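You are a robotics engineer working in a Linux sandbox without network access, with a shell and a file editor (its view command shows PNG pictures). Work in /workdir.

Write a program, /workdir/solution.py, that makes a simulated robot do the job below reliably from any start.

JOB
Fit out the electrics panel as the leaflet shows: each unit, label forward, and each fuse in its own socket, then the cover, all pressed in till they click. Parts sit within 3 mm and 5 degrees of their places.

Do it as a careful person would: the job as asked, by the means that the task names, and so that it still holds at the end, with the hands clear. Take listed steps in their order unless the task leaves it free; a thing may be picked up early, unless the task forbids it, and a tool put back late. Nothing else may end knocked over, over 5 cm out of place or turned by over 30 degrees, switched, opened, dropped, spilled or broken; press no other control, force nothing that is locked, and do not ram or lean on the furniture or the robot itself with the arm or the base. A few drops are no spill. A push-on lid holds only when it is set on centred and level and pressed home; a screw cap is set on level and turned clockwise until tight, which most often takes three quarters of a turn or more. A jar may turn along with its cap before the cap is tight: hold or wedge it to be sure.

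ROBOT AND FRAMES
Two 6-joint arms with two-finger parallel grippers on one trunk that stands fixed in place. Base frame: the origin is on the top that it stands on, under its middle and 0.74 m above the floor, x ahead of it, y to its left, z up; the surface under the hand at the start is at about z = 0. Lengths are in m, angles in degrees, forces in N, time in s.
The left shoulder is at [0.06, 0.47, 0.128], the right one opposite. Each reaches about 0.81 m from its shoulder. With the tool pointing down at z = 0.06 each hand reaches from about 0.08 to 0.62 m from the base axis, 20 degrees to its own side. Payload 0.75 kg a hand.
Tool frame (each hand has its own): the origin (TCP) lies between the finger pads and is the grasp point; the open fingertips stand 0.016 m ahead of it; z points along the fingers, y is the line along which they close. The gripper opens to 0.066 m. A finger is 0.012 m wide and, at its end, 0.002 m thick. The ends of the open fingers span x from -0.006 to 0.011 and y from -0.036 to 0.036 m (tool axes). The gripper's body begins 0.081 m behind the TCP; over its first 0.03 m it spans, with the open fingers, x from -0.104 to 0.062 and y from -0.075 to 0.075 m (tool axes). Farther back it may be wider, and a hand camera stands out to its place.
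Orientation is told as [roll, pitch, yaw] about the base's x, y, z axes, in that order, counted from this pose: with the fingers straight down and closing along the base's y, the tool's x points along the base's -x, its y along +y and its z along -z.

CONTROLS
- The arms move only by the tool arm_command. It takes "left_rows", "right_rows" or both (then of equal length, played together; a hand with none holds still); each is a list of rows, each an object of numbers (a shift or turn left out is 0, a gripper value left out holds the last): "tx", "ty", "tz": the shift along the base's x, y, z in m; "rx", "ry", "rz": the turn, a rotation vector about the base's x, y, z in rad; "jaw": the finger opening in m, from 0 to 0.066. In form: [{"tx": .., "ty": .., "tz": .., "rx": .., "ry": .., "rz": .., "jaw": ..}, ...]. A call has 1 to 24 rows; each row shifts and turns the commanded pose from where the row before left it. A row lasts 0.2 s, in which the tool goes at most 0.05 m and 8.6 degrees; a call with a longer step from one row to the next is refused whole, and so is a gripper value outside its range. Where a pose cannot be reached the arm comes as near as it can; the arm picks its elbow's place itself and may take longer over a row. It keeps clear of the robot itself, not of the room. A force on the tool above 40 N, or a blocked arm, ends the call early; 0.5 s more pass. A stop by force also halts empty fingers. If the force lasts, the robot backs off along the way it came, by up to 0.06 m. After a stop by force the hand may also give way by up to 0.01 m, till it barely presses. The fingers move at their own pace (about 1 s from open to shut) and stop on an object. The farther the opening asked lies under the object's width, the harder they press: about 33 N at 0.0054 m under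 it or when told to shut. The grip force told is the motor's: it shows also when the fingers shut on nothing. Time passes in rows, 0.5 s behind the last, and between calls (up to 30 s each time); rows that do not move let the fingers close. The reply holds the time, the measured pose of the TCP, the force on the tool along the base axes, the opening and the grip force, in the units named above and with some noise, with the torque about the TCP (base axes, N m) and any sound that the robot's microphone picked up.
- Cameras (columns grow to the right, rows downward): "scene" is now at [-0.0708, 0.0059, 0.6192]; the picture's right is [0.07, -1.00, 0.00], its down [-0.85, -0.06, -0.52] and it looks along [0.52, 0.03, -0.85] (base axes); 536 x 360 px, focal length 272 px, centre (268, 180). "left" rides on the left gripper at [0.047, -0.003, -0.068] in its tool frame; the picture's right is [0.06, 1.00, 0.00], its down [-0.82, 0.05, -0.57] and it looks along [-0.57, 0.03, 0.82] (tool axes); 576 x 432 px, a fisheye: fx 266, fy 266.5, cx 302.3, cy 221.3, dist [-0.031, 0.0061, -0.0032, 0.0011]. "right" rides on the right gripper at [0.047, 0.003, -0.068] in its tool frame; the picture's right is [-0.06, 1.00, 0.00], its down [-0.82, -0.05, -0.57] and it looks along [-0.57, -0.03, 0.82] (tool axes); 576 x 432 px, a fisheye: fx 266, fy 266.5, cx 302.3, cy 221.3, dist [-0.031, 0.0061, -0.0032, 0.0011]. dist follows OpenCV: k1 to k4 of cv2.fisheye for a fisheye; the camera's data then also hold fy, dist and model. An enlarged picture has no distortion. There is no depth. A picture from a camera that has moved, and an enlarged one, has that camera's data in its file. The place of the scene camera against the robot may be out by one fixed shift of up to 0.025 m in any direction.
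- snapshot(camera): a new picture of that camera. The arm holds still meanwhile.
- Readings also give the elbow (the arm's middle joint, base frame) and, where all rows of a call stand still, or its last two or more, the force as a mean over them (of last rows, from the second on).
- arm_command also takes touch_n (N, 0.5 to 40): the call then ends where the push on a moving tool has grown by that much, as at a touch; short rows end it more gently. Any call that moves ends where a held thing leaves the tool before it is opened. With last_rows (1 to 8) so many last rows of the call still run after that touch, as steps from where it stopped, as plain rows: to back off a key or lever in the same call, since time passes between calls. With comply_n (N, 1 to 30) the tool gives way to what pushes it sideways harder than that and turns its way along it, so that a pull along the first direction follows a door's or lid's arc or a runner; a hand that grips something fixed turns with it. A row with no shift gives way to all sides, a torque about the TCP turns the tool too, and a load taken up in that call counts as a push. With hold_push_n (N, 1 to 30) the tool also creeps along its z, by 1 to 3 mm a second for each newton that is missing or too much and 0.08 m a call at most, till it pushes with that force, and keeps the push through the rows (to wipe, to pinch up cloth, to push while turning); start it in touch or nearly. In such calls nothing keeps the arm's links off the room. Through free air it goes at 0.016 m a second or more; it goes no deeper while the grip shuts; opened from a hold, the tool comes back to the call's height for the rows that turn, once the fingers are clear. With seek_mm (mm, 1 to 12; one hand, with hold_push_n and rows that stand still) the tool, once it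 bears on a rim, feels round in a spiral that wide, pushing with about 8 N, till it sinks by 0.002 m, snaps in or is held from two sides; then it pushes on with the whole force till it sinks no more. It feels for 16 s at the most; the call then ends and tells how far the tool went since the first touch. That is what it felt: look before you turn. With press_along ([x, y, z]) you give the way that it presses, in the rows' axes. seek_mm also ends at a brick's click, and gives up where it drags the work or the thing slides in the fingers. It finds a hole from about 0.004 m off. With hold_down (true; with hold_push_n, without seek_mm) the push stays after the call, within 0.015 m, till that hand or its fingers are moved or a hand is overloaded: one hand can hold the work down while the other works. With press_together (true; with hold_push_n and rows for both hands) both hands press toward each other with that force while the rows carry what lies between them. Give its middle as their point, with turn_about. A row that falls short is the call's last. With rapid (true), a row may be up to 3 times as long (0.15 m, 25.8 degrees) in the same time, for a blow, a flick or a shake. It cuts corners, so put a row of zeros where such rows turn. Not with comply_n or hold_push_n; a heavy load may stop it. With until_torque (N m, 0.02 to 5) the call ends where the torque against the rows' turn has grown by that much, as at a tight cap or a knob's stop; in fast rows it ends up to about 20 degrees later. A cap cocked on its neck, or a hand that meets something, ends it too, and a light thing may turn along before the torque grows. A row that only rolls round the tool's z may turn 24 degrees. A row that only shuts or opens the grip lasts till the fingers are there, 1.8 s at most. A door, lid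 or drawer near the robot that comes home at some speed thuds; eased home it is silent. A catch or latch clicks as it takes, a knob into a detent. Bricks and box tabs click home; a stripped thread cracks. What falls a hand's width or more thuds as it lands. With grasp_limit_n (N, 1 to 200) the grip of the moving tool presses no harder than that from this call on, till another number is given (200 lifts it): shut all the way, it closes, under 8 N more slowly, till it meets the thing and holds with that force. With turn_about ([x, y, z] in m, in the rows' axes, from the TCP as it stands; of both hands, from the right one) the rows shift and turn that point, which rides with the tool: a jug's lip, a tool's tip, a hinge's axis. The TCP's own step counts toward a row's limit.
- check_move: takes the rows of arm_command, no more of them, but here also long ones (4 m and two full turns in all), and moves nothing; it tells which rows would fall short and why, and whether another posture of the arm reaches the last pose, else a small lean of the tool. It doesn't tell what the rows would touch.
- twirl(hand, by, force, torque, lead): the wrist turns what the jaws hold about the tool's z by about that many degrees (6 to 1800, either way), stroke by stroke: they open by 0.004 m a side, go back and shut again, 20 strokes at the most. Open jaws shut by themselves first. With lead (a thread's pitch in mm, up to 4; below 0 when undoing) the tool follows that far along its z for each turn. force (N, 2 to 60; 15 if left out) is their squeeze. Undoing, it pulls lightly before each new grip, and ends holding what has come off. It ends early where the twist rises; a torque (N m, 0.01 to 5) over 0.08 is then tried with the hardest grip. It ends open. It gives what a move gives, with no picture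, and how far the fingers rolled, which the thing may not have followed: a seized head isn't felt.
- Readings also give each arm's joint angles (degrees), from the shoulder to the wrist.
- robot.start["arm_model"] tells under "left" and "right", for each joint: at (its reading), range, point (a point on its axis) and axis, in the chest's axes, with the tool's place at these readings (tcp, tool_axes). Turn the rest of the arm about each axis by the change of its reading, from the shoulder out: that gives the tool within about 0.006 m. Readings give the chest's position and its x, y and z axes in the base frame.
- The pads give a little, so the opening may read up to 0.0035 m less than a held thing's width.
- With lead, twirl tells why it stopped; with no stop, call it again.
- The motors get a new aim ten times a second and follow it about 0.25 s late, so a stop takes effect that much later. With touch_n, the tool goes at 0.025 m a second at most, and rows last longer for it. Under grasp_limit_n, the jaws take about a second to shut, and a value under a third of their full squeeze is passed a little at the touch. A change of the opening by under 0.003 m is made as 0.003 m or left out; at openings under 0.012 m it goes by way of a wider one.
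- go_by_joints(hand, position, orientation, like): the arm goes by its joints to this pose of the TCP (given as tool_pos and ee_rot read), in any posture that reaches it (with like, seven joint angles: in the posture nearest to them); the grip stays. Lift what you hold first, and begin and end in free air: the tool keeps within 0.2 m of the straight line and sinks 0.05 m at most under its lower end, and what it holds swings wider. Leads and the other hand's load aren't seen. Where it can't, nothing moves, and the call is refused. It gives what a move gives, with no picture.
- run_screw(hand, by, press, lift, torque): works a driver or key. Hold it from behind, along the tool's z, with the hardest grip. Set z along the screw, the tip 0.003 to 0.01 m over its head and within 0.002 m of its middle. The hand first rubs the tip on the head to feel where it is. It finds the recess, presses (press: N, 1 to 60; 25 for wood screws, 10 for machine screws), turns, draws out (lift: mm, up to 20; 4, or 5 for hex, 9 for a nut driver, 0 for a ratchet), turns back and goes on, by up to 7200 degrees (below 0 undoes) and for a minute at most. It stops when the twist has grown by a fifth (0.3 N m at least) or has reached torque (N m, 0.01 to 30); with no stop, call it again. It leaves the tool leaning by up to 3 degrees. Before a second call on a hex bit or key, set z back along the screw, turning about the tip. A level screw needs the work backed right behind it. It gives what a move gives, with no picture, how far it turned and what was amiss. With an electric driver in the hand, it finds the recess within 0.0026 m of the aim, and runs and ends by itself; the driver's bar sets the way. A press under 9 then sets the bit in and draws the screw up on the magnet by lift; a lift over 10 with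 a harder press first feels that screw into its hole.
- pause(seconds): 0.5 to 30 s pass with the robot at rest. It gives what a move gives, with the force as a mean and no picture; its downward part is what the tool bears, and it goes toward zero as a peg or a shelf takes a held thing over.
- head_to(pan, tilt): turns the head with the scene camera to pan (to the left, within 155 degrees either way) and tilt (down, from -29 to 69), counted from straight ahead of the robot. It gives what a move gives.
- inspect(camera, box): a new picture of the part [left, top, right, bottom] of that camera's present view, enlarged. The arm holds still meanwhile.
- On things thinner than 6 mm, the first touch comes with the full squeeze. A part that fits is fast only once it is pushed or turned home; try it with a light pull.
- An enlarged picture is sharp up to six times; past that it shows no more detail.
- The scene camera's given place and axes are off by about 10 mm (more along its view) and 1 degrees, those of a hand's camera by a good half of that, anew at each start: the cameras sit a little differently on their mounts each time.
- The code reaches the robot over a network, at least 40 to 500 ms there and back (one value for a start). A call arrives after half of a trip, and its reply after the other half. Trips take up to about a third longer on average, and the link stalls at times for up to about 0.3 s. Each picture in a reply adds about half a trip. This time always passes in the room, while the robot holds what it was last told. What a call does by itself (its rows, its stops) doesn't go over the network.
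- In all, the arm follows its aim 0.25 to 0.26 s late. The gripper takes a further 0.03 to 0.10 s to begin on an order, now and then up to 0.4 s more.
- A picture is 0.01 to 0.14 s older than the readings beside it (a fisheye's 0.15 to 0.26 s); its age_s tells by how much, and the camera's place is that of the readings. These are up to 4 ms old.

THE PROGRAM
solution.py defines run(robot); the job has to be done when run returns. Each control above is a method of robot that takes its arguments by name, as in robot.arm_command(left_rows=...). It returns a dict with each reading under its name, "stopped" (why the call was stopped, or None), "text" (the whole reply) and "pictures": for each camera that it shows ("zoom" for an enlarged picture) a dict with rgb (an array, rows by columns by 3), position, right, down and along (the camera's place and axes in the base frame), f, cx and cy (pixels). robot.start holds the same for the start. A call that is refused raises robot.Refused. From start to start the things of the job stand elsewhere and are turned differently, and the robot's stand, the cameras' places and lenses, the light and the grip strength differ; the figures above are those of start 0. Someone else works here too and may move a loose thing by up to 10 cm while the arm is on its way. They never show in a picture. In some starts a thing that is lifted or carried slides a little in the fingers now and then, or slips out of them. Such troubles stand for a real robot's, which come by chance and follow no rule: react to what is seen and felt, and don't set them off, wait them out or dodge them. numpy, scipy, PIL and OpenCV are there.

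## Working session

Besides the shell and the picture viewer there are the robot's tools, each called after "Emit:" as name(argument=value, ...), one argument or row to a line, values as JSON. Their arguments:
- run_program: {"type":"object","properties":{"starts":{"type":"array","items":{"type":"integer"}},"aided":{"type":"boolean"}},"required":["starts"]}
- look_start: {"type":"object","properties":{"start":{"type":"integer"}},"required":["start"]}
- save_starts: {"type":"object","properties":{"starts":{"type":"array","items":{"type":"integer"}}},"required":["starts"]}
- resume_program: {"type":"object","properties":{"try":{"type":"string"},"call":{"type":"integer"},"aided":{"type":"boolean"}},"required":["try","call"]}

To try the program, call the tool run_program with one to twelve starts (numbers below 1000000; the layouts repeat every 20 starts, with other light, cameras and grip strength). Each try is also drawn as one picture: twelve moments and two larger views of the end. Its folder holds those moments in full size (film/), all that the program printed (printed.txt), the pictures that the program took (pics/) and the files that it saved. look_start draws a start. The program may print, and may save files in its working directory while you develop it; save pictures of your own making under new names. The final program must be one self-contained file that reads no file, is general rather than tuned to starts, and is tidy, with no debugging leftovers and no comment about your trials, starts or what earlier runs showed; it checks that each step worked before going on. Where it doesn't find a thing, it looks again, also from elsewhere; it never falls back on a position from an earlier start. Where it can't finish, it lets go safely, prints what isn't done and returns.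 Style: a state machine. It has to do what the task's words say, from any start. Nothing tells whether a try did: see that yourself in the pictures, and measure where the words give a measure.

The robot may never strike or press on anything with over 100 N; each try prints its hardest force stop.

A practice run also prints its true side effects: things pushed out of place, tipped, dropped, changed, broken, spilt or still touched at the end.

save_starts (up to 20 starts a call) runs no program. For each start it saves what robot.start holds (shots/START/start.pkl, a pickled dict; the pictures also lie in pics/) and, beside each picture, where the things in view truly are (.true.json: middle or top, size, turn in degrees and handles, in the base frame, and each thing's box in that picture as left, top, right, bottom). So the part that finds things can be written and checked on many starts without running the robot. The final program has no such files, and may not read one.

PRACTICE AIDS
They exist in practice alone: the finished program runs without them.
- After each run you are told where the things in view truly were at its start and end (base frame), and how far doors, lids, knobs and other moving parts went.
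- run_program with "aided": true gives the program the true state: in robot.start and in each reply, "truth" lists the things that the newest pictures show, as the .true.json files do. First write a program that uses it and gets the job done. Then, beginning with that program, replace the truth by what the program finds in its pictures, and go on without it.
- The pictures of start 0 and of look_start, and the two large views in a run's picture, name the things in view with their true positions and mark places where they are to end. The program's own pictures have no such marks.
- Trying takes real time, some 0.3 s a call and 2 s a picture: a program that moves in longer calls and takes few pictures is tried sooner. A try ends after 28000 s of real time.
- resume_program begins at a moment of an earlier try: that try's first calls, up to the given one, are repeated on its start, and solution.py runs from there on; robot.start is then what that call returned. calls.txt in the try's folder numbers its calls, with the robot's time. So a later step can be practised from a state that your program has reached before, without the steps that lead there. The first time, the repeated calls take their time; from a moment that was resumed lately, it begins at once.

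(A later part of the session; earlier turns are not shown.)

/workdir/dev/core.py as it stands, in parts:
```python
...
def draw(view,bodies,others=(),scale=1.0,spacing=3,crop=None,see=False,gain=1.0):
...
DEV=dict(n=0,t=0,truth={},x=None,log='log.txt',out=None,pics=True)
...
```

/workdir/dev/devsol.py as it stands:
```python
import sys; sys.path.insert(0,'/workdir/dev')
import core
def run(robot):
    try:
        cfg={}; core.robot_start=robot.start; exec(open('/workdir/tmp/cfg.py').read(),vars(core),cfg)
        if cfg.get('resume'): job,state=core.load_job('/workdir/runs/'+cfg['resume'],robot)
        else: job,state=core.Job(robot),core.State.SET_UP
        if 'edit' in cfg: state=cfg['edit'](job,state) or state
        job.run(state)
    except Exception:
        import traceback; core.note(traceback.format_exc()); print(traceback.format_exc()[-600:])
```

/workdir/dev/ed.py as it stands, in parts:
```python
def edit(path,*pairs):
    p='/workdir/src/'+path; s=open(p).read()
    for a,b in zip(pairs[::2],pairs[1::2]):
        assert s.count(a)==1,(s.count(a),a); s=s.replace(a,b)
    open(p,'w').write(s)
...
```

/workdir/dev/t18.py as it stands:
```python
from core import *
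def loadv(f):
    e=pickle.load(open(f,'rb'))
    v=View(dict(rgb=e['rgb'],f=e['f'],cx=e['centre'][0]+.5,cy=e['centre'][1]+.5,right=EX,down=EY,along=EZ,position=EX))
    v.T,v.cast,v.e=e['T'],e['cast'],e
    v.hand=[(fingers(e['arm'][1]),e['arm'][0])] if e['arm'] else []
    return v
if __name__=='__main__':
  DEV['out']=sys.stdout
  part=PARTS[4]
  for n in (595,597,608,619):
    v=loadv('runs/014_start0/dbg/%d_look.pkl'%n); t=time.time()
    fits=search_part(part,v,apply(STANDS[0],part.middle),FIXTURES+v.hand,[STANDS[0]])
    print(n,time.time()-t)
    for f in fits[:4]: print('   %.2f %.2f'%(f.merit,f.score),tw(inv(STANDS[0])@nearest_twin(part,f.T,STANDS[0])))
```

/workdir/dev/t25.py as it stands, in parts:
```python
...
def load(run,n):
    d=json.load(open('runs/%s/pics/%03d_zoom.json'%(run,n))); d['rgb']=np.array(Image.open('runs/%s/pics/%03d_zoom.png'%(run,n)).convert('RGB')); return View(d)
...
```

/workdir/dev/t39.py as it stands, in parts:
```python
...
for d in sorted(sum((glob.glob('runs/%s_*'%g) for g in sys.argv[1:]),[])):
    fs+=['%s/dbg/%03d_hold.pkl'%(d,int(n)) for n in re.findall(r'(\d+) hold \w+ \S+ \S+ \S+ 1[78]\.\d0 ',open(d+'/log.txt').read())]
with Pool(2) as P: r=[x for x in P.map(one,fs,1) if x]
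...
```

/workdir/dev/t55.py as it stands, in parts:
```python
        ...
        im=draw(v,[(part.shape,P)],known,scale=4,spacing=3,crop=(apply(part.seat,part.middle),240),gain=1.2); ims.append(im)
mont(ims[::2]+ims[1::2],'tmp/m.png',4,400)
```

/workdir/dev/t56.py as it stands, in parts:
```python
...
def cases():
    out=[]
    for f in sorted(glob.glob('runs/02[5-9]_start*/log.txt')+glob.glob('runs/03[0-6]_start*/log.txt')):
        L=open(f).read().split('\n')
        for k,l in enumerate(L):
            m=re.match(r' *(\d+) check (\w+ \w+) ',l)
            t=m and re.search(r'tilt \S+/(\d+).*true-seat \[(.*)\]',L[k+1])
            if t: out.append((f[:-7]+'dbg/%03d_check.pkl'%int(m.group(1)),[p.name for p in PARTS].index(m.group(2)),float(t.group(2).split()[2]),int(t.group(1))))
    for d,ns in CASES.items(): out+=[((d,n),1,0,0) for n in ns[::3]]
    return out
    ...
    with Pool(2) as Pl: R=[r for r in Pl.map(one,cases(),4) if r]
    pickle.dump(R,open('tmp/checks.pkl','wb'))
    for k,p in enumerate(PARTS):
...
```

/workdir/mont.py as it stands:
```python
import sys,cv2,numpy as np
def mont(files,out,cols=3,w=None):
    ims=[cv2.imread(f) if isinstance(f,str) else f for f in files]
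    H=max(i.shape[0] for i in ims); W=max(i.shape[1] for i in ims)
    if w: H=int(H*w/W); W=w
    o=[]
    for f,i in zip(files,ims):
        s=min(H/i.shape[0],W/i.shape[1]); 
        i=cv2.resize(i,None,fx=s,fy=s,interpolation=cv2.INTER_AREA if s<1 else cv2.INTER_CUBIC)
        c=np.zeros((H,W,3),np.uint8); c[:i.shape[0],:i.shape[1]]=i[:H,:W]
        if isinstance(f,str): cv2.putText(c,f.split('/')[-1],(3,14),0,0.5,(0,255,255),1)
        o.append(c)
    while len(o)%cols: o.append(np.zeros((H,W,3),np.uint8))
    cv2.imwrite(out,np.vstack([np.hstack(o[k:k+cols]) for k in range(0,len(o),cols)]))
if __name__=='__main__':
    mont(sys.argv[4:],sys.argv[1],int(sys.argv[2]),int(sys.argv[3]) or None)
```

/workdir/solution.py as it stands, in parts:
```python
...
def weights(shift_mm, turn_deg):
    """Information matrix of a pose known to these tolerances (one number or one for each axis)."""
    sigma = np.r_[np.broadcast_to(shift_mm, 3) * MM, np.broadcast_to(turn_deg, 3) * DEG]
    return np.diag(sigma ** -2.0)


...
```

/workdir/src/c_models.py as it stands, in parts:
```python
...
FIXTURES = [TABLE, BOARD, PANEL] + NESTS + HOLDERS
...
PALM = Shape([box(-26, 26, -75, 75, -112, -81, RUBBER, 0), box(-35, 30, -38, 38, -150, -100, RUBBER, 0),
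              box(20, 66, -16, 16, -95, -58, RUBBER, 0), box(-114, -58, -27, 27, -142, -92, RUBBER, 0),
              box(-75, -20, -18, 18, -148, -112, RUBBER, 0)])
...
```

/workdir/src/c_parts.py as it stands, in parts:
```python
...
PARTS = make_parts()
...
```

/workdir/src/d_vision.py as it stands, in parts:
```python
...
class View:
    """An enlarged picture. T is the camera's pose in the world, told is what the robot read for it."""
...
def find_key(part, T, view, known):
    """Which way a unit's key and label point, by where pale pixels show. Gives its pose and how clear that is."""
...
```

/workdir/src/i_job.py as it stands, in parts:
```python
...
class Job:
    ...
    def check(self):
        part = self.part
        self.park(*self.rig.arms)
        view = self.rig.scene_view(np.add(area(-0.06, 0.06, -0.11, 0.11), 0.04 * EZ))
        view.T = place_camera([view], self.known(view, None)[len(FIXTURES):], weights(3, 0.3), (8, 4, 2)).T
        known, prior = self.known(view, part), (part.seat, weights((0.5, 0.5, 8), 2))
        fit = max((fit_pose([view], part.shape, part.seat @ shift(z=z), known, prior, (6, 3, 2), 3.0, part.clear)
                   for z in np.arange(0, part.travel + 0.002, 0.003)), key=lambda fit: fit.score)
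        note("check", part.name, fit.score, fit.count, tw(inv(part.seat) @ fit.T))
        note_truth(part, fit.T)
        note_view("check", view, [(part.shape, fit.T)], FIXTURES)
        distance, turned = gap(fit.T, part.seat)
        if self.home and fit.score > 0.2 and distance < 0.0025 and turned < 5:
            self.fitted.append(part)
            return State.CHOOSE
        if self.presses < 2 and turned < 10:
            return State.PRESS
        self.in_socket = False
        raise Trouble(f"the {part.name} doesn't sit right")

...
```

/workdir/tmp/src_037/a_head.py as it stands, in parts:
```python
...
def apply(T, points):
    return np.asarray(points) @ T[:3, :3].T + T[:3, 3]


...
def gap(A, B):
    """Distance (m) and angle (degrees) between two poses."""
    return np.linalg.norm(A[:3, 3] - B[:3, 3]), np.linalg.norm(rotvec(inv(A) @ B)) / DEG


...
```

```bash
cd /workdir; export OMP_NUM_THREADS=1 OPENBLAS_NUM_THREADS=1; cat > dev/t57.py <<'E'
from t18 import *
R=pickle.load(open('tmp/checks.pkl','rb')); ims=[]
R=sorted([(r[0,0],c) for c,r in R if 4<=c[1]<=6 and abs(c[2])<1.1 and c[3]<3])
print([round(s,2) for s,_ in R])
for s,c in R[:10]:
    v=loadv(c[0]); part=PARTS[c[1]]; print(c,round(s,2),v.e['truth'][part.name]['yaw'],np.array(v.e['truth'][part.name]['centre'])-(v.e['x'],0,0)-apply(part.seat,part.middle))
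    im=draw(v,[(part.shape,part.seat)],FIXTURES,scale=4,spacing=2,crop=(apply(part.seat,part.middle),130),gain=1.2); cv2.putText(im,'%s %.2f'%(c[0][5:-14].replace('start',''),s),(3,14),0,.5,(0,255,255),1); ims.append(im)
mont(ims,'tmp/m.png',5)
E
python dev/t57.py
```

```text
[np.float64(0.13), np.float64(0.13), np.float64(0.15), np.float64(0.2), np.float64(0.26), np.float64(0.3), np.float64(0.32), np.float64(0.37), np.float64(0.38), np.float64(0.42), np.float64(0.43), np.float64(0.45), np.float64(0.54), np.float64(0.55), np.float64(0.58), np.float64(0.59), np.float64(0.6), np.float64(0.6), np.float64(0.6), np.float64(0.6), np.float64(0.6), np.float64(0.6), np.float64(0.6), np.float64(0.6), np.float64(0.61), np.float64(0.61), np.float64(0.61), np.float64(0.61), np.float64(0.61), np.float64(0.62), np.float64(0.62), np.float64(0.62), np.float64(0.62), np.float64(0.62), np.float64(0.62), np.float64(0.63), np.float64(0.63), np.float64(0.63), np.float64(0.63), np.float64(0.63), np.float64(0.64), np.float64(0.64), np.float64(0.64), np.float64(0.64), np.float64(0.64), np.float64(0.65), np.float64(0.65), np.float64(0.65), np.float64(0.65), np.float64(0.65), np.float64(0.65), np.float64(0.65), np.float64(0.65), np.float64(0.66), np.float64(0.67), np.float64(0.67), np.float64(0.67), np.float64(0.68), np.float64(0.69), np.float64(0.69), np.float64(0.7), np.float64(0.7), np.float64(0.7), np.float64(0.71), np.float64(0.71), np.float64(0.72), np.float64(0.73), np.float64(0.73), np.float64(0.74), np.float64(0.75), np.float64(0.76), np.float64(0.76), np.float64(0.76), np.float64(0.76), np.float64(0.77), np.float64(0.77), np.float64(0.77), np.float64(0.78), np.float64(0.78), np.float64(0.78), np.float64(0.78), np.float64(0.78), np.float64(0.79), np.float64(0.8), np.float64(0.8), np.float64(0.81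), np.float64(0.81), np.float64(0.82), np.float64(0.82), np.float64(0.83), np.float64(0.83), np.float64(0.83), np.float64(0.84), np.float64(0.84), np.float64(0.84), np.float64(0.84), np.float64(0.85), np.float64(0.85), np.float64(0.85), np.float64(0.85), np.float64(0.85), np.float64(0.85), np.float64(0.85), np.float64(0.85), np.float64(0.86), np.float64(0.86), np.float64(0.86), np.float64(0.86), np.float64(0.86), np.float64(0.86), np.float64(0.86), np.float64(0.86), np.float64(0.86), np.float64(0.87), np.float64(0.87), np.float64(0.88), np.float64(0.88), np.float64(0.88), np.float64(0.89), np.float64(0.89), np.float64(0.9), np.float64(0.91), np.float64(0.92), np.float64(0.92), np.float64(0.93), np.float64(0.94), np.float64(0.95), np.float64(0.95)]
('runs/025_start17/dbg/502_check.pkl', 5, -0.25, 0) 0.13 -90.0 [ 0.  0. -0.]
('runs/025_start6/dbg/482_check.pkl', 5, 0.75, 1) 0.13 -90.0 [-0.  0.  0.]
('runs/025_start16/dbg/488_check.pkl', 5, -0.25, 0) 0.15 -91.0 [ 0.  0. -0.]
('runs/025_start15/dbg/439_check.pkl', 4, -0.25, 0) 0.2 -90.0 [ 0.  0. -0.]
('runs/025_start15/dbg/439_check.pkl', 5, -0.25, 0) 0.26 -90.0 [-0.  0. -0.]
('runs/025_start17/dbg/502_check.pkl', 4, -0.25, 0) 0.3 -90.0 [ 0.  0. -0.]
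('runs/025_start15/dbg/439_check.pkl', 6, -0.25, 0) 0.32 -90.0 [ 0.  0. -0.]
('runs/025_start17/dbg/502_check.pkl', 6, -0.25, 0) 0.37 -89.0 [-0.  0. -0.]
('runs/025_start6/dbg/482_check.pkl', 4, -0.25, 0) 0.38 -89.0 [ 0.  0. -0.]
('runs/025_start16/dbg/488_check.pkl', 6, -0.25, 0) 0.42 -90.0 [ 0.  0. -0.]
```

View /workdir/tmp/m.png

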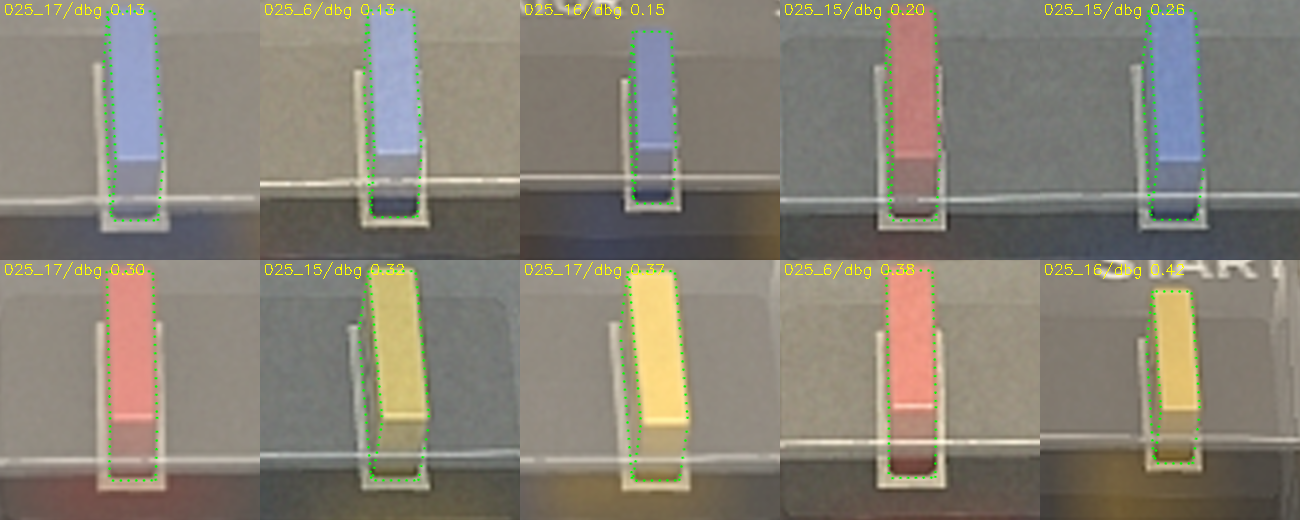

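```bash
cd /workdir; export OMP_NUM_THREADS=1 OPENBLAS_NUM_THREADS=1; cd dev; python - <<'E'
from ed import *
edit('i_job.py',
"""        known, prior = self.known(view, part), (part.seat, weights((0.5, 0.5, 8), 2))
""",
"""        # From here a lean looks much like a change of height, but a unit's plug leaves it no room to lean.
        play = weights((0.3, 0.3, 8), (0.2, 0.2, 2)) if part.keyed else weights((0.5, 0.5, 8), 2)
        known, prior = self.known(view, part), (part.seat, play)
""")
E
cd ..; cp dev/devsol.py solution.py; : > tmp/cfg.py
```

```text
(no output)
```

Emit:
run_program(
  starts=[310,313,315,316,318,321,322],
  aided=true,
)

```text
start 310: the program ran to its end; ended at 867 s after 463 calls; force stops 0; side effects: none; picture: runs/039_start310/film.png
truly, at the start (base frame, m): ignition unit middle [0.138, -0.026, 0.022], turned -62.0 degrees; voltage regulator middle [0.415, 0.257, 0.026], turned 94.0 degrees; starter relay middle [0.294, 0.287, 0.028], turned 89.0 degrees; flasher relay middle [0.395, -0.116, 0.029], turned -85.0 degrees; red fuse middle [0.214, -0.16, 0.029], turned -90.0 degrees; blue fuse middle [0.279, 0.165, 0.029], turned -90.0 degrees; yellow fuse middle [0.214, -0.205, 0.029], turned -90.0 degrees; fuse cover middle [0.145, 0.189, 0.024], turned 51.0 degrees; electrics panel middle [0.295, 0.0, 0.034], turned -90.0 degrees; electrics board middle [0.294, 0.0, 0.014], turned -90.0 degrees; electrics leaflet middle [0.572, -0.016, 0.133], turned -87.0 degrees
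truly, at the end (base frame, m): ignition unit middle [0.324, 0.062, 0.069], turned -90.0 degrees; voltage regulator middle [0.324, -0.014, 0.067], turned -90.0 degrees; starter relay middle [0.324, -0.074, 0.061], turned -91.0 degrees; flasher relay middle [0.268, 0.068, 0.063], turned -90.0 degrees; red fuse middle [0.272, -0.01, 0.055], turned -90.0 degrees; blue fuse middle [0.272, -0.036, 0.055], turned -90.0 degrees; yellow fuse middle [0.273, -0.062, 0.055], turned -90.0 degrees; fuse cover middle [0.272, -0.036, 0.057], turned 90.0 degrees
All parts are in.

start 313: the program ran to its end; ended at 805 s after 460 calls; force stops 0; side effects: none; picture: runs/039_start313/film.png
truly, at the start (base frame, m): ignition unit middle [0.417, -0.025, 0.026], turned 124.0 degrees; voltage regulator middle [0.351, 0.31, 0.023], turned -171.0 degrees; starter relay middle [0.118, -0.01, 0.014], turned 173.0 degrees; flasher relay middle [0.397, -0.286, 0.029], turned 75.0 degrees; red fuse middle [0.214, -0.16, 0.029], turned -90.0 degrees; blue fuse middle [0.279, 0.165, 0.029], turned -90.0 degrees; yellow fuse middle [0.214, -0.205, 0.029], turned -90.0 degrees; fuse cover middle [0.268, 0.316, 0.023], turned 59.0 degrees; electrics panel middle [0.295, 0.0, 0.034], turned -90.0 degrees; electrics board middle [0.294, 0.0, 0.014], turned -90.0 degrees; electrics leaflet middle [0.571, 0.01, 0.133], turned -88.0 degrees
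truly, at the end (base frame, m): ignition unit middle [0.324, 0.062, 0.069], turned -90.0 degrees; voltage regulator middle [0.324, -0.014, 0.067], turned -90.0 degrees; starter relay middle [0.324, -0.074, 0.061], turned -90.0 degrees; flasher relay middle [0.268, 0.068, 0.063], turned -90.0 degrees; red fuse middle [0.272, -0.01, 0.055], turned -90.0 degrees; blue fuse middle [0.272, -0.036, 0.055], turned -90.0 degrees; yellow fuse middle [0.273, -0.062, 0.055], turned -89.0 degrees; fuse cover middle [0.272, -0.036, 0.057], turned 90.0 degrees
All parts are in.

start 315: the program ran to its end; ended at 1087 s after 508 calls; force stops 0; side effects: none; picture: runs/039_start315/film.png
truly, at the start (base frame, m): ignition unit middle [0.137, -0.039, 0.021], turned -13.0 degrees; voltage regulator middle [0.18, 0.089, 0.026], turned -129.0 degrees; starter relay middle [0.4, 0.224, 0.028], turned -148.0 degrees; flasher relay middle [0.449, -0.143, 0.015], turned -2.0 degrees; red fuse middle [0.214, -0.16, 0.029], turned -90.0 degrees; blue fuse middle [0.279, 0.165, 0.029], turned -90.0 degrees; yellow fuse middle [0.214, -0.205, 0.029], turned -90.0 degrees; fuse cover middle [0.145, 0.214, 0.024], turned 129.0 degrees; electrics panel middle [0.295, 0.0, 0.034], turned -90.0 degrees; electrics board middle [0.294, 0.0, 0.014], turned -90.0 degrees; electrics leaflet middle [0.57, 0.024, 0.133], turned -89.0 degrees
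truly, at the end (base frame, m): ignition unit middle [0.324, 0.062, 0.069], turned -90.0 degrees; voltage regulator middle [0.324, -0.014, 0.067], turned -90.0 degrees; starter relay middle [0.325, -0.074, 0.062], turned -90.0 degrees; flasher relay middle [0.268, 0.068, 0.063], turned -90.0 degrees; red fuse middle [0.273, -0.01, 0.055], turned -90.0 degrees; blue fuse middle [0.272, -0.036, 0.055], turned -90.0 degrees; yellow fuse middle [0.272, -0.062, 0.055], turned -90.0 degrees; fuse cover middle [0.272, -0.036, 0.057], turned 90.0 degrees
hand_over: the left arm was stopped: stopped in row 7 (left hand): the held thing left the tool; the commanded pose is now the measured one
insert: the starter relay has slid in the fingers
insert: the starter relay has slid in the fingers
All parts are in.

start 316: the program ran to its end; ended at 1046 s after 523 calls; force stops 0; side effects: none; picture: runs/039_start316/film.png
truly, at the start (base frame, m): ignition unit middle [0.456, 0.077, 0.026], turned 124.0 degrees; voltage regulator middle [0.224, -0.016, 0.026], turned 38.0 degrees; starter relay middle [0.357, 0.317, 0.02], turned 81.0 degrees; flasher relay middle [0.179, -0.114, 0.022], turned -162.0 degrees; red fuse middle [0.264, -0.16, 0.029], turned -90.0 degrees; blue fuse middle [0.329, 0.165, 0.029], turned -90.0 degrees; yellow fuse middle [0.264, -0.205, 0.029], turned -90.0 degrees; fuse cover middle [0.447, 0.278, 0.026], turned -25.0 degrees; electrics panel middle [0.345, 0.0, 0.034], turned -90.0 degrees; electrics board middle [0.344, 0.0, 0.014], turned -90.0 degrees; electrics leaflet middle [0.616, -0.076, 0.133], turned -88.0 degrees
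truly, at the end (base frame, m): ignition unit middle [0.374, 0.063, 0.069], turned -90.0 degrees; voltage regulator middle [0.374, -0.013, 0.067], turned -90.0 degrees; starter relay middle [0.374, -0.073, 0.061], turned -90.0 degrees; flasher relay middle [0.318, 0.068, 0.063], turned -90.0 degrees; red fuse middle [0.323, -0.01, 0.055], turned -90.0 degrees; blue fuse middle [0.323, -0.036, 0.055], turned -90.0 degrees; yellow fuse middle [0.323, -0.062, 0.055], turned -90.0 degrees; fuse cover middle [0.322, -0.036, 0.057], turned 90.0 degrees
pick: the flasher relay isn't where it seemed to be
All parts are in.

start 318: the program ran to its end; ended at 863 s after 461 calls; force stops 0; side effects: none; picture: runs/039_start318/film.png
truly, at the start (base frame, m): ignition unit middle [0.169, -0.29, 0.026], turned 13.0 degrees; voltage regulator middle [0.168, 0.04, 0.026], turned 153.0 degrees; starter relay middle [0.29, 0.282, 0.028], turned 10.0 degrees; flasher relay middle [0.096, -0.153, 0.015], turned -175.0 degrees; red fuse middle [0.214, -0.16, 0.029], turned -90.0 degrees; blue fuse middle [0.279, 0.165, 0.029], turned -90.0 degrees; yellow fuse middle [0.214, -0.205, 0.029], turned -90.0 degrees; fuse cover middle [0.169, 0.161, 0.026], turned -86.0 degrees; electrics panel middle [0.295, 0.0, 0.034], turned -90.0 degrees; electrics board middle [0.294, 0.0, 0.014], turned -90.0 degrees; electrics leaflet middle [0.557, -0.109, 0.133], turned -89.0 degrees
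truly, at the end (base frame, m): ignition unit middle [0.324, 0.062, 0.069], turned -90.0 degrees; voltage regulator middle [0.324, -0.014, 0.067], turned -90.0 degrees; starter relay middle [0.324, -0.074, 0.061], turned -90.0 degrees; flasher relay middle [0.268, 0.068, 0.063], turned -89.0 degrees; red fuse middle [0.273, -0.01, 0.055], turned -90.0 degrees; blue fuse middle [0.272, -0.036, 0.055], turned -90.0 degrees; yellow fuse middle [0.273, -0.062, 0.055], turned -90.0 degrees; fuse cover middle [0.272, -0.036, 0.057], turned -90.0 degrees
All parts are in.

start 321: the program ran to its end; ended at 759 s after 448 calls; force stops 0; side effects: none; picture: runs/039_start321/film.png
truly, at the start (base frame, m): ignition unit middle [0.269, -0.164, 0.026], turned 40.0 degrees; voltage regulator middle [0.271, 0.228, 0.026], turned -6.0 degrees; starter relay middle [0.325, 0.268, 0.028], turned 20.0 degrees; flasher relay middle [0.135, -0.121, 0.029], turned -76.0 degrees; red fuse middle [0.164, -0.16, 0.029], turned -90.0 degrees; blue fuse middle [0.229, 0.165, 0.029], turned -90.0 degrees; yellow fuse middle [0.164, -0.205, 0.029], turned -90.0 degrees; fuse cover middle [0.133, -0.028, 0.026], turned 92.0 degrees; electrics panel middle [0.245, 0.0, 0.034], turned -90.0 degrees; electrics leaflet middle [0.514, -0.059, 0.133], turned -91.0 degrees; electrics board middle [0.244, 0.0, 0.014], turned -90.0 degrees
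truly, at the end (base frame, m): ignition unit middle [0.274, 0.062, 0.069], turned -90.0 degrees; voltage regulator middle [0.274, -0.014, 0.067], turned -90.0 degrees; starter relay middle [0.274, -0.074, 0.061], turned -90.0 degrees; flasher relay middle [0.218, 0.068, 0.063], turned -90.0 degrees; red fuse middle [0.223, -0.01, 0.055], turned -90.0 degrees; blue fuse middle [0.222, -0.036, 0.055], turned -90.0 degrees; yellow fuse middle [0.223, -0.062, 0.055], turned -90.0 degrees; fuse cover middle [0.222, -0.036, 0.057], turned 90.0 degrees
All parts are in.

start 322: the program ran to its end; ended at 1146 s after 517 calls; force stops 0; side effects: none; picture: runs/039_start322/film.png
truly, at the start (base frame, m): ignition unit middle [0.172, -0.153, 0.026], turned -92.0 degrees; voltage regulator middle [0.356, 0.313, 0.021], turned 1.0 degrees; starter relay middle [0.333, 0.226, 0.028], turned 97.0 degrees; flasher relay middle [0.376, -0.289, 0.029], turned 14.0 degrees; red fuse middle [0.214, -0.16, 0.029], turned -90.0 degrees; blue fuse middle [0.279, 0.165, 0.029], turned -90.0 degrees; yellow fuse middle [0.214, -0.205, 0.029], turned -90.0 degrees; fuse cover middle [0.149, 0.148, 0.025], turned 170.0 degrees; electrics panel middle [0.295, 0.0, 0.034], turned -90.0 degrees; electrics board middle [0.294, 0.0, 0.014], turned -90.0 degrees; electrics leaflet middle [0.564, 0.0, 0.133], turned -90.0 degrees
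truly, at the end (base frame, m): ignition unit middle [0.324, 0.062, 0.069], turned -90.0 degrees; voltage regulator middle [0.324, -0.014, 0.067], turned -90.0 degrees; starter relay middle [0.324, -0.074, 0.061], turned -90.0 degrees; flasher relay middle [0.268, 0.068, 0.063], turned -90.0 degrees; red fuse middle [0.273, -0.01, 0.055], turned -90.0 degrees; blue fuse middle [0.273, -0.036, 0.055], turned -90.0 degrees; yellow fuse middle [0.273, -0.062, 0.055], turned -90.0 degrees; fuse cover middle [0.272, -0.036, 0.057], turned 90.0 degrees
pick: the left arm was stopped: stopped in row 8 (left hand): the held thing left the tool; the commanded pose is now the measured one
insert: the flasher relay has slid in the fingers
All parts are in.
```

```bash
cd /workdir; export OMP_NUM_THREADS=1 OPENBLAS_NUM_THREADS=1; cp tmp/solution_037.py tmp/keep.py; ls runs/037_start310/pics/ | grep png | awk -F_ '$1>=341 && $1<=480 {printf "%s ",$1}'; echo; python mont.py tmp/m.png 8 190 $(ls runs/037_start310/pics/*zoom.png | awk -F/ '{n=$4+0; if (n>=343 && n<=412) print}' | head -48)
```

```text
341 342 343 345 347 359 361 362 364 365 368 372 373 375 376 379 383 384 386 387 390 393 394 397 398 411 412 415 417 428 431 432 436 439 441 454 457 458 461 462 480 
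```

View /workdir/tmp/m.png

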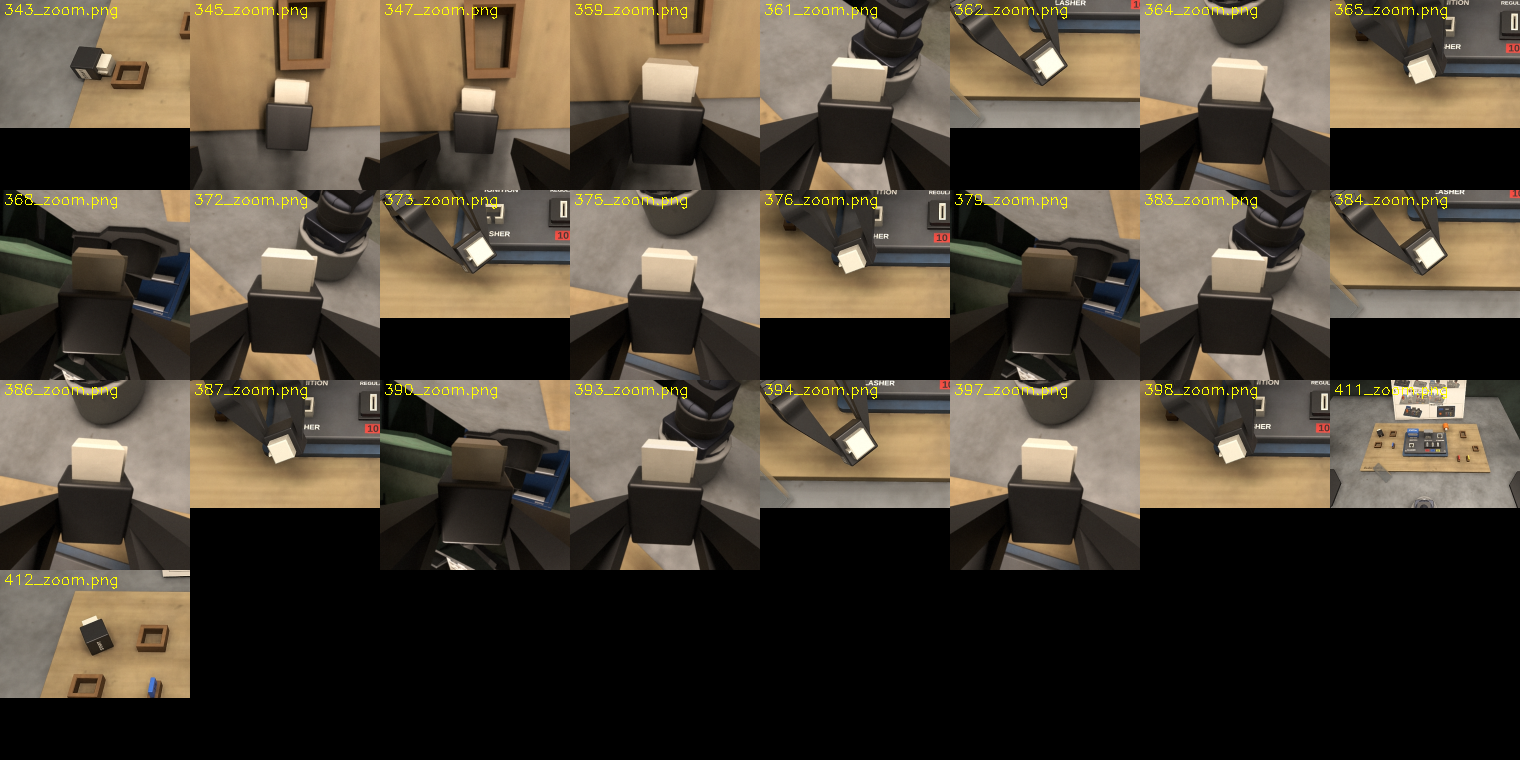

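```bash
cd /workdir; python - <<'E'
import cv2,numpy as np
from mont import mont
ims=[]
for n,c in ((362,(272,185)),(365,(258,193)),(373,(268,175)),(376,(255,198))):
    im=cv2.imread('runs/037_start310/pics/%d_zoom.png'%n); print(im.shape)
    ims.append(cv2.resize(im[c[1]-90:c[1]+90,c[0]-90:c[0]+90],None,fx=2.2,fy=2.2,interpolation=cv2.INTER_CUBIC))
mont(ims,'tmp/m.png',4)
E
grep -A14 "INSPECT starter" runs/039_start310/log.txt | head -24 | cut -c1-190; grep -h " key " runs/03[019]_start*/log.txt | cut -c1-150 | head -50
```

```text
(360, 536, 3)
(360, 536, 3)
(360, 536, 3)
(360, 536, 3)
194 ===== INSPECT starter relay 393.40 real 577
195    slid? (0.90 0.90 0.46 0.60 0.90 0.90 0.54 0.80 0.63 0.51)
195 label [0.00 0.00 0.00 0.00]
195 hold left 0.51 0.90 383.00 26.80 [0.13 0.15 -0.34 -0.22 -0.07 0.15]
195    truth  starter relay est-true [-1.63 0.42 -0.50] tilt 90.0/90 yaw -4.9/-127 true-seat [-28 360 12]
197    slid? (0.88 0.87 0.49 0.55 0.88 0.86 0.48 0.71 0.57 0.40)
197 label [0.00 -1.00 0.00 0.00]
197 hold left 0.62 0.88 379.10 26.80 [-0.07 -0.01 0.03 0.17 0.51 0.09]
197    truth  starter relay est-true [-0.41 -0.72 0.47] tilt 147.4/147 yaw -48.3/41 true-seat [-178 146 70]
198 key starter relay [-5.75 -46 0.00 -7.28] (0.09 0.39 0.23) [0.08 -0.10 4.26] [0.00 -0.07 5.54]
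198 show 1.00 0.09 [0.75 -0.93 0.88 0.51 0.91 -180]
198    truth  starter relay est-true [1.17 -0.36 0.33] tilt 146.8/147 yaw 131.7/41 true-seat [-178 146 70]
200    slid? (0.97 0.97 0.55 0.58 0.97 0.97 0.55 0.80 0.61 0.41)
200 label [0.00 -1.00 0.00 0.00]
200 hold left 0.64 0.97 379.10 26.80 [0.19 -0.00 -0.04 -0.03 -0.88 -0.08]
--
227 ===== INSPECT starter relay 462.70 real 663
228    slid? (0.51 0.37 0.23 0.40 0.37 0.37 0.33 0.44 0.51 0.11)
228 label [0.00 0.00 0.00 0.00]
228 hold right 0.49 0.51 478.00 26.80 [-0.02 -0.15 -1.73 0.28 -0.58 -0.25]
228    truth  starter relay est-true [0.69 0.48 -0.61] tilt 23.5/23 yaw 144.2/50 true-seat [-180 5.00 72]
228 plan starter relay -0.30 1 0.00 -0.30 [0.00] ((right [-0.01 -0.01 -1.00] [0.00 1.00 -0.01] [-0.52 0.21 32]))
228 ===== INSERT starter relay 462.70 real 666
231    slid? (0.81 0.61 0.43 0.42 0.61 0.76 0.49 0.63 0.62 0.62)
 66 key ignition unit [2.70 -23] (0.36) [-0.22 0.39 4.98] [0.03 -0.01 5.52]
136 key voltage regulator [-0.26 -24] (0.37) [0.05 -0.00 4.92] [0.03 -0.03 5.51]
233 key starter relay [-6.76 -9.15 38 -11] (0.34 0.34 0.35) [0.06 0.01 4.34] [0.03 -0.03 5.51]
306 key flasher relay [114 42 29 20 51 54 96 37 28 22 50 93] (0.41 0.40 0.37 0.36 0.27 0.41 0.41 0.40 0.37) [0.57 -0.64 4.81] [0.03 -0.03 5.51]
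 69 key ignition unit [3.02 -6.05] (0.26) [-0.16 0.30 5.01] [0.00 -0.08 5.54]
180 key voltage regulator [-0.50 -10] (0.26) [0.07 -0.07 5.12] [0.01 -0.09 5.53]
246 key starter relay [82 -13 0.44 -11] (0.41 0.42 0.42) [0.11 -0.12 3.95] [0.05 -0.13 5.49]
312 key flasher relay [94 30 28 23 32 32 77 30 31 22 29 90] (0.37 0.39 0.38 0.38 0.30 0.38 0.37 0.39 0.38) [0.58 -0.67 4.83] [0.02 -0.10 5.52]
 71 key ignition unit [2.09 -31] (0.38) [-0.27 0.36 4.89] [0.00 -0.05 5.55]
137 key voltage regulator [-0.50 -10] (0.26) [0.03 -0.04 5.11] [0.00 -0.06 5.54]
206 key starter relay [7.04 -4.00 -14 -16] (0.28 0.33 0.35) [0.06 -0.07 4.54] [0.00 -0.04 5.55]
236 key starter relay [7.26 -2.70 -14 -18] (0.27 0.34 0.37) [0.06 -0.07 4.53] [0.00 -0.04 5.55]
 69 key ignition unit [2.97 -9.08] (0.26) [-0.20 0.32 4.96] [0.01 -0.07 5.54]
153 key voltage regulator [-0.86 -10] (0.25) [0.08 -0.08 5.11] [0.01 -0.08 5.53]
251 key starter relay [0.00 -37 -9.50 -8.13] (0.41 0.18 0.25) [0.11 -0.11 4.14] [0.03 -0.11 5.51]
324 key flasher relay [123 63 42 42 65 76 105 42 44 38 65 92] (0.39 0.39 0.37 0.33 0.30 0.40 0.39 0.40 0.38) [0.67 -1.06 4.64] [0.08 -0.15 5.41]
 70 key ignition unit [1.89 -13] (0.27) [-0.17 0.29 4.92] [0.02 -0.08 5.49]
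162 key voltage regulator [-0.51 -14] (0.29) [0.07 -0.09 4.99] [0.03 -0.10 5.48]
236 key starter relay [-8.00 -2.28 -27 -5.13] (0.09 0.22 0.04) [0.10 -0.12 4.33] [0.03 -0.10 5.48]
239 key starter relay [-88 5.01 0.00 -4.95] (0.41 0.11 0.14) [0.10 -0.13 4.19] [0.02 -0.07 5.49]
242 key starter relay [-10 0.00 -5.11 -23] (0.24 0.12 0.37) [0.10 -0.12 4.29] [0.02 -0.09 5.49]
245 key starter relay [0.00 9.73 -129 -12] (0.26 0.46 0.33) [0.10 -0.14 3.75] [0.09 -0.16 5.29]
341 key flasher relay [29 3.41 19 87 89 25 23 4.39 18 62 75 29] (0.36 0.39 0.38 0.37 0.39 0.37 0.24 0.22 0.34) [0.56 -0.67 4.87] [0.03 -0.10 5.48]
 78 key ignition unit [9.59 -6.13] (0.28) [-0.46 0.50 4.74] [0.05 -0.10 5.47]
155 key voltage regulator [0.00 -32] (0.40) [0.05 -0.03 4.69] [0.00 -0.09 5.53]
224 key starter relay [6.59 -12 -29 -6.62] (0.35 0.38 0.28) [0.06 -0.04 4.33] [0.00 -0.04 5.55]
293 key flasher relay [103 38 23 31 43 83 85 31 24 34 43 105] (0.39 0.39 0.37 0.29 0.32 0.39 0.39 0.38 0.36) [0.54 -0.60 4.92] [0.00 -0.05 5.55]
 69 key ignition unit [2.50 -64] (0.44) [-0.35 0.45 4.66] [-0.00 -0.05 5.45]
166 key voltage regulator [0.25 -20] (0.34) [0.01 -0.01 4.81] [-0.00 -0.05 5.46]
228 key voltage regulator [-1.19 0.00] (0.05) [0.01 -0.01 4.51] [0.02 -0.07 5.28]
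233 key voltage regulator [0.00 -4.50] (0.13) [0.00 -0.02 4.45] [-0.00 -0.01 5.16]
236 key voltage regulator [-2.99 -0.57] (0.05) [0.01 -0.01 4.64] [0.01 -0.08 5.40]
239 key voltage regulator [0.00 3.75] (0.16) [0.00 -0.00 4.46] [0.03 -0.08 5.22]
334 key starter relay [-7.00 5.24 -8.54 -8.47] (0.27 0.23 0.26) [0.02 -0.02 4.49] [-0.02 -0.03 5.49]
406 key flasher relay [43 -4.66 -7.31 -27 4.56 37 38 2.68 -2.34 -35 1.17 33] (0.26 0.28 0.23 0.09 0.09 0.21 0.23 0.31 0.25) [0.40 -0.27 4.67] [0.03 -0
409 key flasher relay [88 87 70 40 22 54 80 80 72 38 21 46] (0.22 0.30 0.39 0.36 0.25 0.23 0.16 0.31 0.38) [0.61 -0.84 4.46] [0.03 -0.09 5.25]
140 key voltage regulator [-0.75 -8.00] (0.21) [0.05 -0.06 5.45] [0.00 -0.00 5.56]
209 key starter relay [-12 -8.40 3.00 -3.96] (0.30 0.28 0.17) [0.09 -0.10 4.78] [0.00 -0.00 5.56]
280 key flasher relay [105 47 38 -0.77 31 52 90 46 36 0.20 38 47] (0.37 0.39 0.39 0.35 0.22 0.37 0.37 0.40 0.35) [0.24 -0.41 5.26] [0.00 -0.00 5.56]
243 key starter relay [-2.06 12 -72 -9.75] (0.29 0.44 0.32) [0.07 -0.06 3.98] [0.02 -0.07 5.44]
314 key flasher relay [117 57 36 22 55 63 99 47 37 22 55 106] (0.38 0.40 0.35 0.34 0.24 0.39 0.39 0.40 0.36) [0.59 -0.73 4.65] [0.02 -0.07 5.44]
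215 key starter relay [-3.98 -30 -1.00 -8.44] (0.05 0.31 0.20) [0.11 -0.14 4.26] [0.00 -0.08 5.54]
218 key starter relay [0.00 -40 -16 -8.62] (0.42 0.28 0.25) [0.11 -0.13 4.13] [0.02 -0.12 5.51]
291 key flasher relay [96 96 24 12 20 33 79 73 27 9.69 23 39] (0.39 0.40 0.40 0.38 0.29 0.27 0.38 0.40 0.39) [0.53 -0.65 4.97] [0.00 -0.09 5.53]
 67 key ignition unit [2.36 -14] (0.32) [-0.21 0.32 4.88] [-0.00 -0.06 5.46]
221 key starter relay [0.94 -3.33 -16 -29] (0.10 0.27 0.36) [0.06 -0.08 4.64] [-0.01 -0.04 5.47]
224 key starter relay [17 -58 -0.66 -6.61] (0.44 0.33 0.36) [0.07 -0.09 4.09] [0.02 -0.10 5.43]
307 key flasher relay [41 8.74 -3.29 -12 16 19 53 10 -0.07 0.92 22 13] (0.26 0.39 0.42 0.41 0.37 0.41 0.39 0.34 0.36) [0.61 -0.83 4.41] [0.12 -0.16 5.
 67 key ignition unit [7.11 -13] (0.27) [-0.52 0.49 4.71] [0.04 -0.14 5.37]
179 key starter relay [6.54 -10 -32 -7.63] (0.33 0.39 0.29) [0.03 -0.07 4.30] [0.00 -0.10 5.53]
```

View /workdir/tmp/m.png

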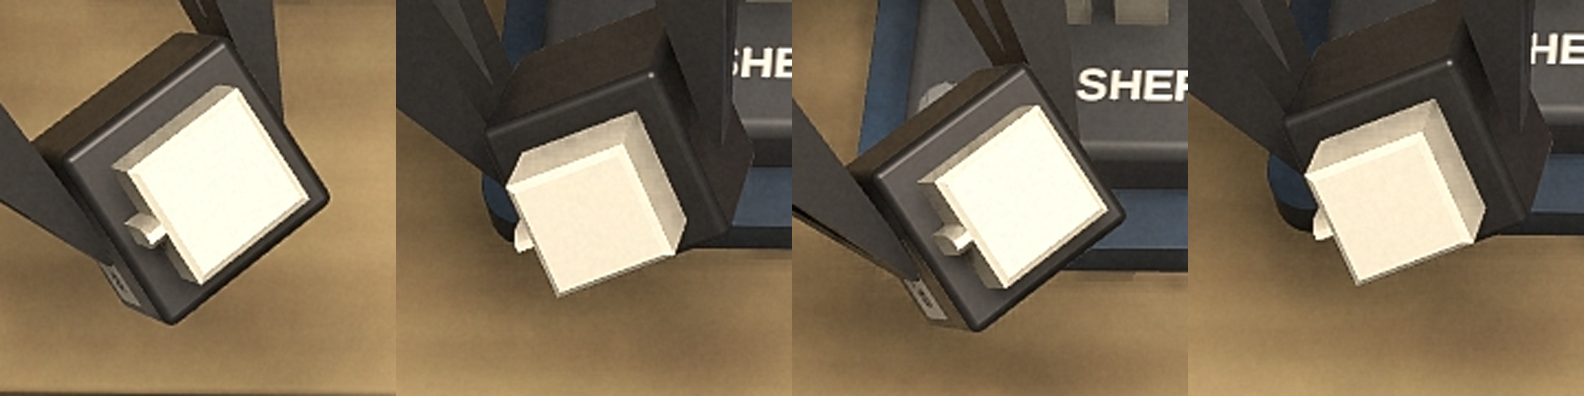

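```bash
cd /workdir; export OMP_NUM_THREADS=1 OPENBLAS_NUM_THREADS=1; cat > dev/t58.py <<'E'
# key reading on all saved "show" pictures
from t18 import *
import glob,io,re,core
from multiprocessing import Pool
cv2.setNumThreads(1); View.change=None
def cases():
    out=[]
    for f in sorted(glob.glob('runs/02[5-9]_start*/log.txt')+glob.glob('runs/03[0-9]_start*/log.txt')):
        for l in open(f):
            m=re.match(r' *(\d+) key (\w+ \w+) ',l)
            if m:
                n=int(m.group(1)); a,b=f[:-7]+'dbg/%03d_show.pkl'%n,f[:-7]+'dbg/%03d_hold.pkl'%(n-1)
                if os.path.exists(a) and os.path.exists(b): out.append((a,b,[p.name for p in PARTS].index(m.group(2))))
    return out
def load(c):
    v=loadv(c[0]); h=loadv(c[1]); return v,PARTS[c[2]],v.e['poses'][0],FIXTURES+h.hand+[(PALM,h.hand[0][1])]
def one(c):
    DEV['out']=io.StringIO(); v,part,T,known=load(c)
    P,m=find_key(part,T,v,known)
    return c,gap(P,T)[1],m,P
if __name__=='__main__':
    cs=[c for c in cases() if c[2]<3]
    with Pool(2) as Pl: R=Pl.map(one,cs,4)
    pickle.dump(R,open('tmp/keys_%s.pkl'%sys.argv[1],'wb'))
    for k in range(3):
        m=np.array([r[2] for r in R if r[0][2]==k]); print(PARTS[k].name,len(m),'margin',np.percentile(m,[0,5,25,50]),'<.14:',(m<.14).sum(),'changed',sum(r[1]>45 for r in R if r[0][2]==k))
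    ims=[]
    for c,a,m,P in sorted(R,key=lambda r:r[2]-(r[1]>45))[:32]:
        v,part,T,known=load(c); im=draw(v,[(part.shape,P)],known,spacing=6); cv2.putText(im,'%s %.2f %d'%(c[0][5:-9].replace('start','').replace('/dbg',''),m,a),(3,14),0,.5,(0,255,255),1); ims.append(im)
    mont(ims,'tmp/m.png',8,200)
E
time python dev/t58.py old
```

```text
ignition unit 33 margin [0.13 0.15 0.27 0.35] <.14: 1 changed 0
voltage regulator 39 margin [0.03 0.12 0.23 0.28] <.14: 5 changed 1
starter relay 61 margin [0.   0.03 0.12 0.24] <.14: 19 changed 0
real	0m10.595s
user	0m17.890s
sys	0m1.221s
```

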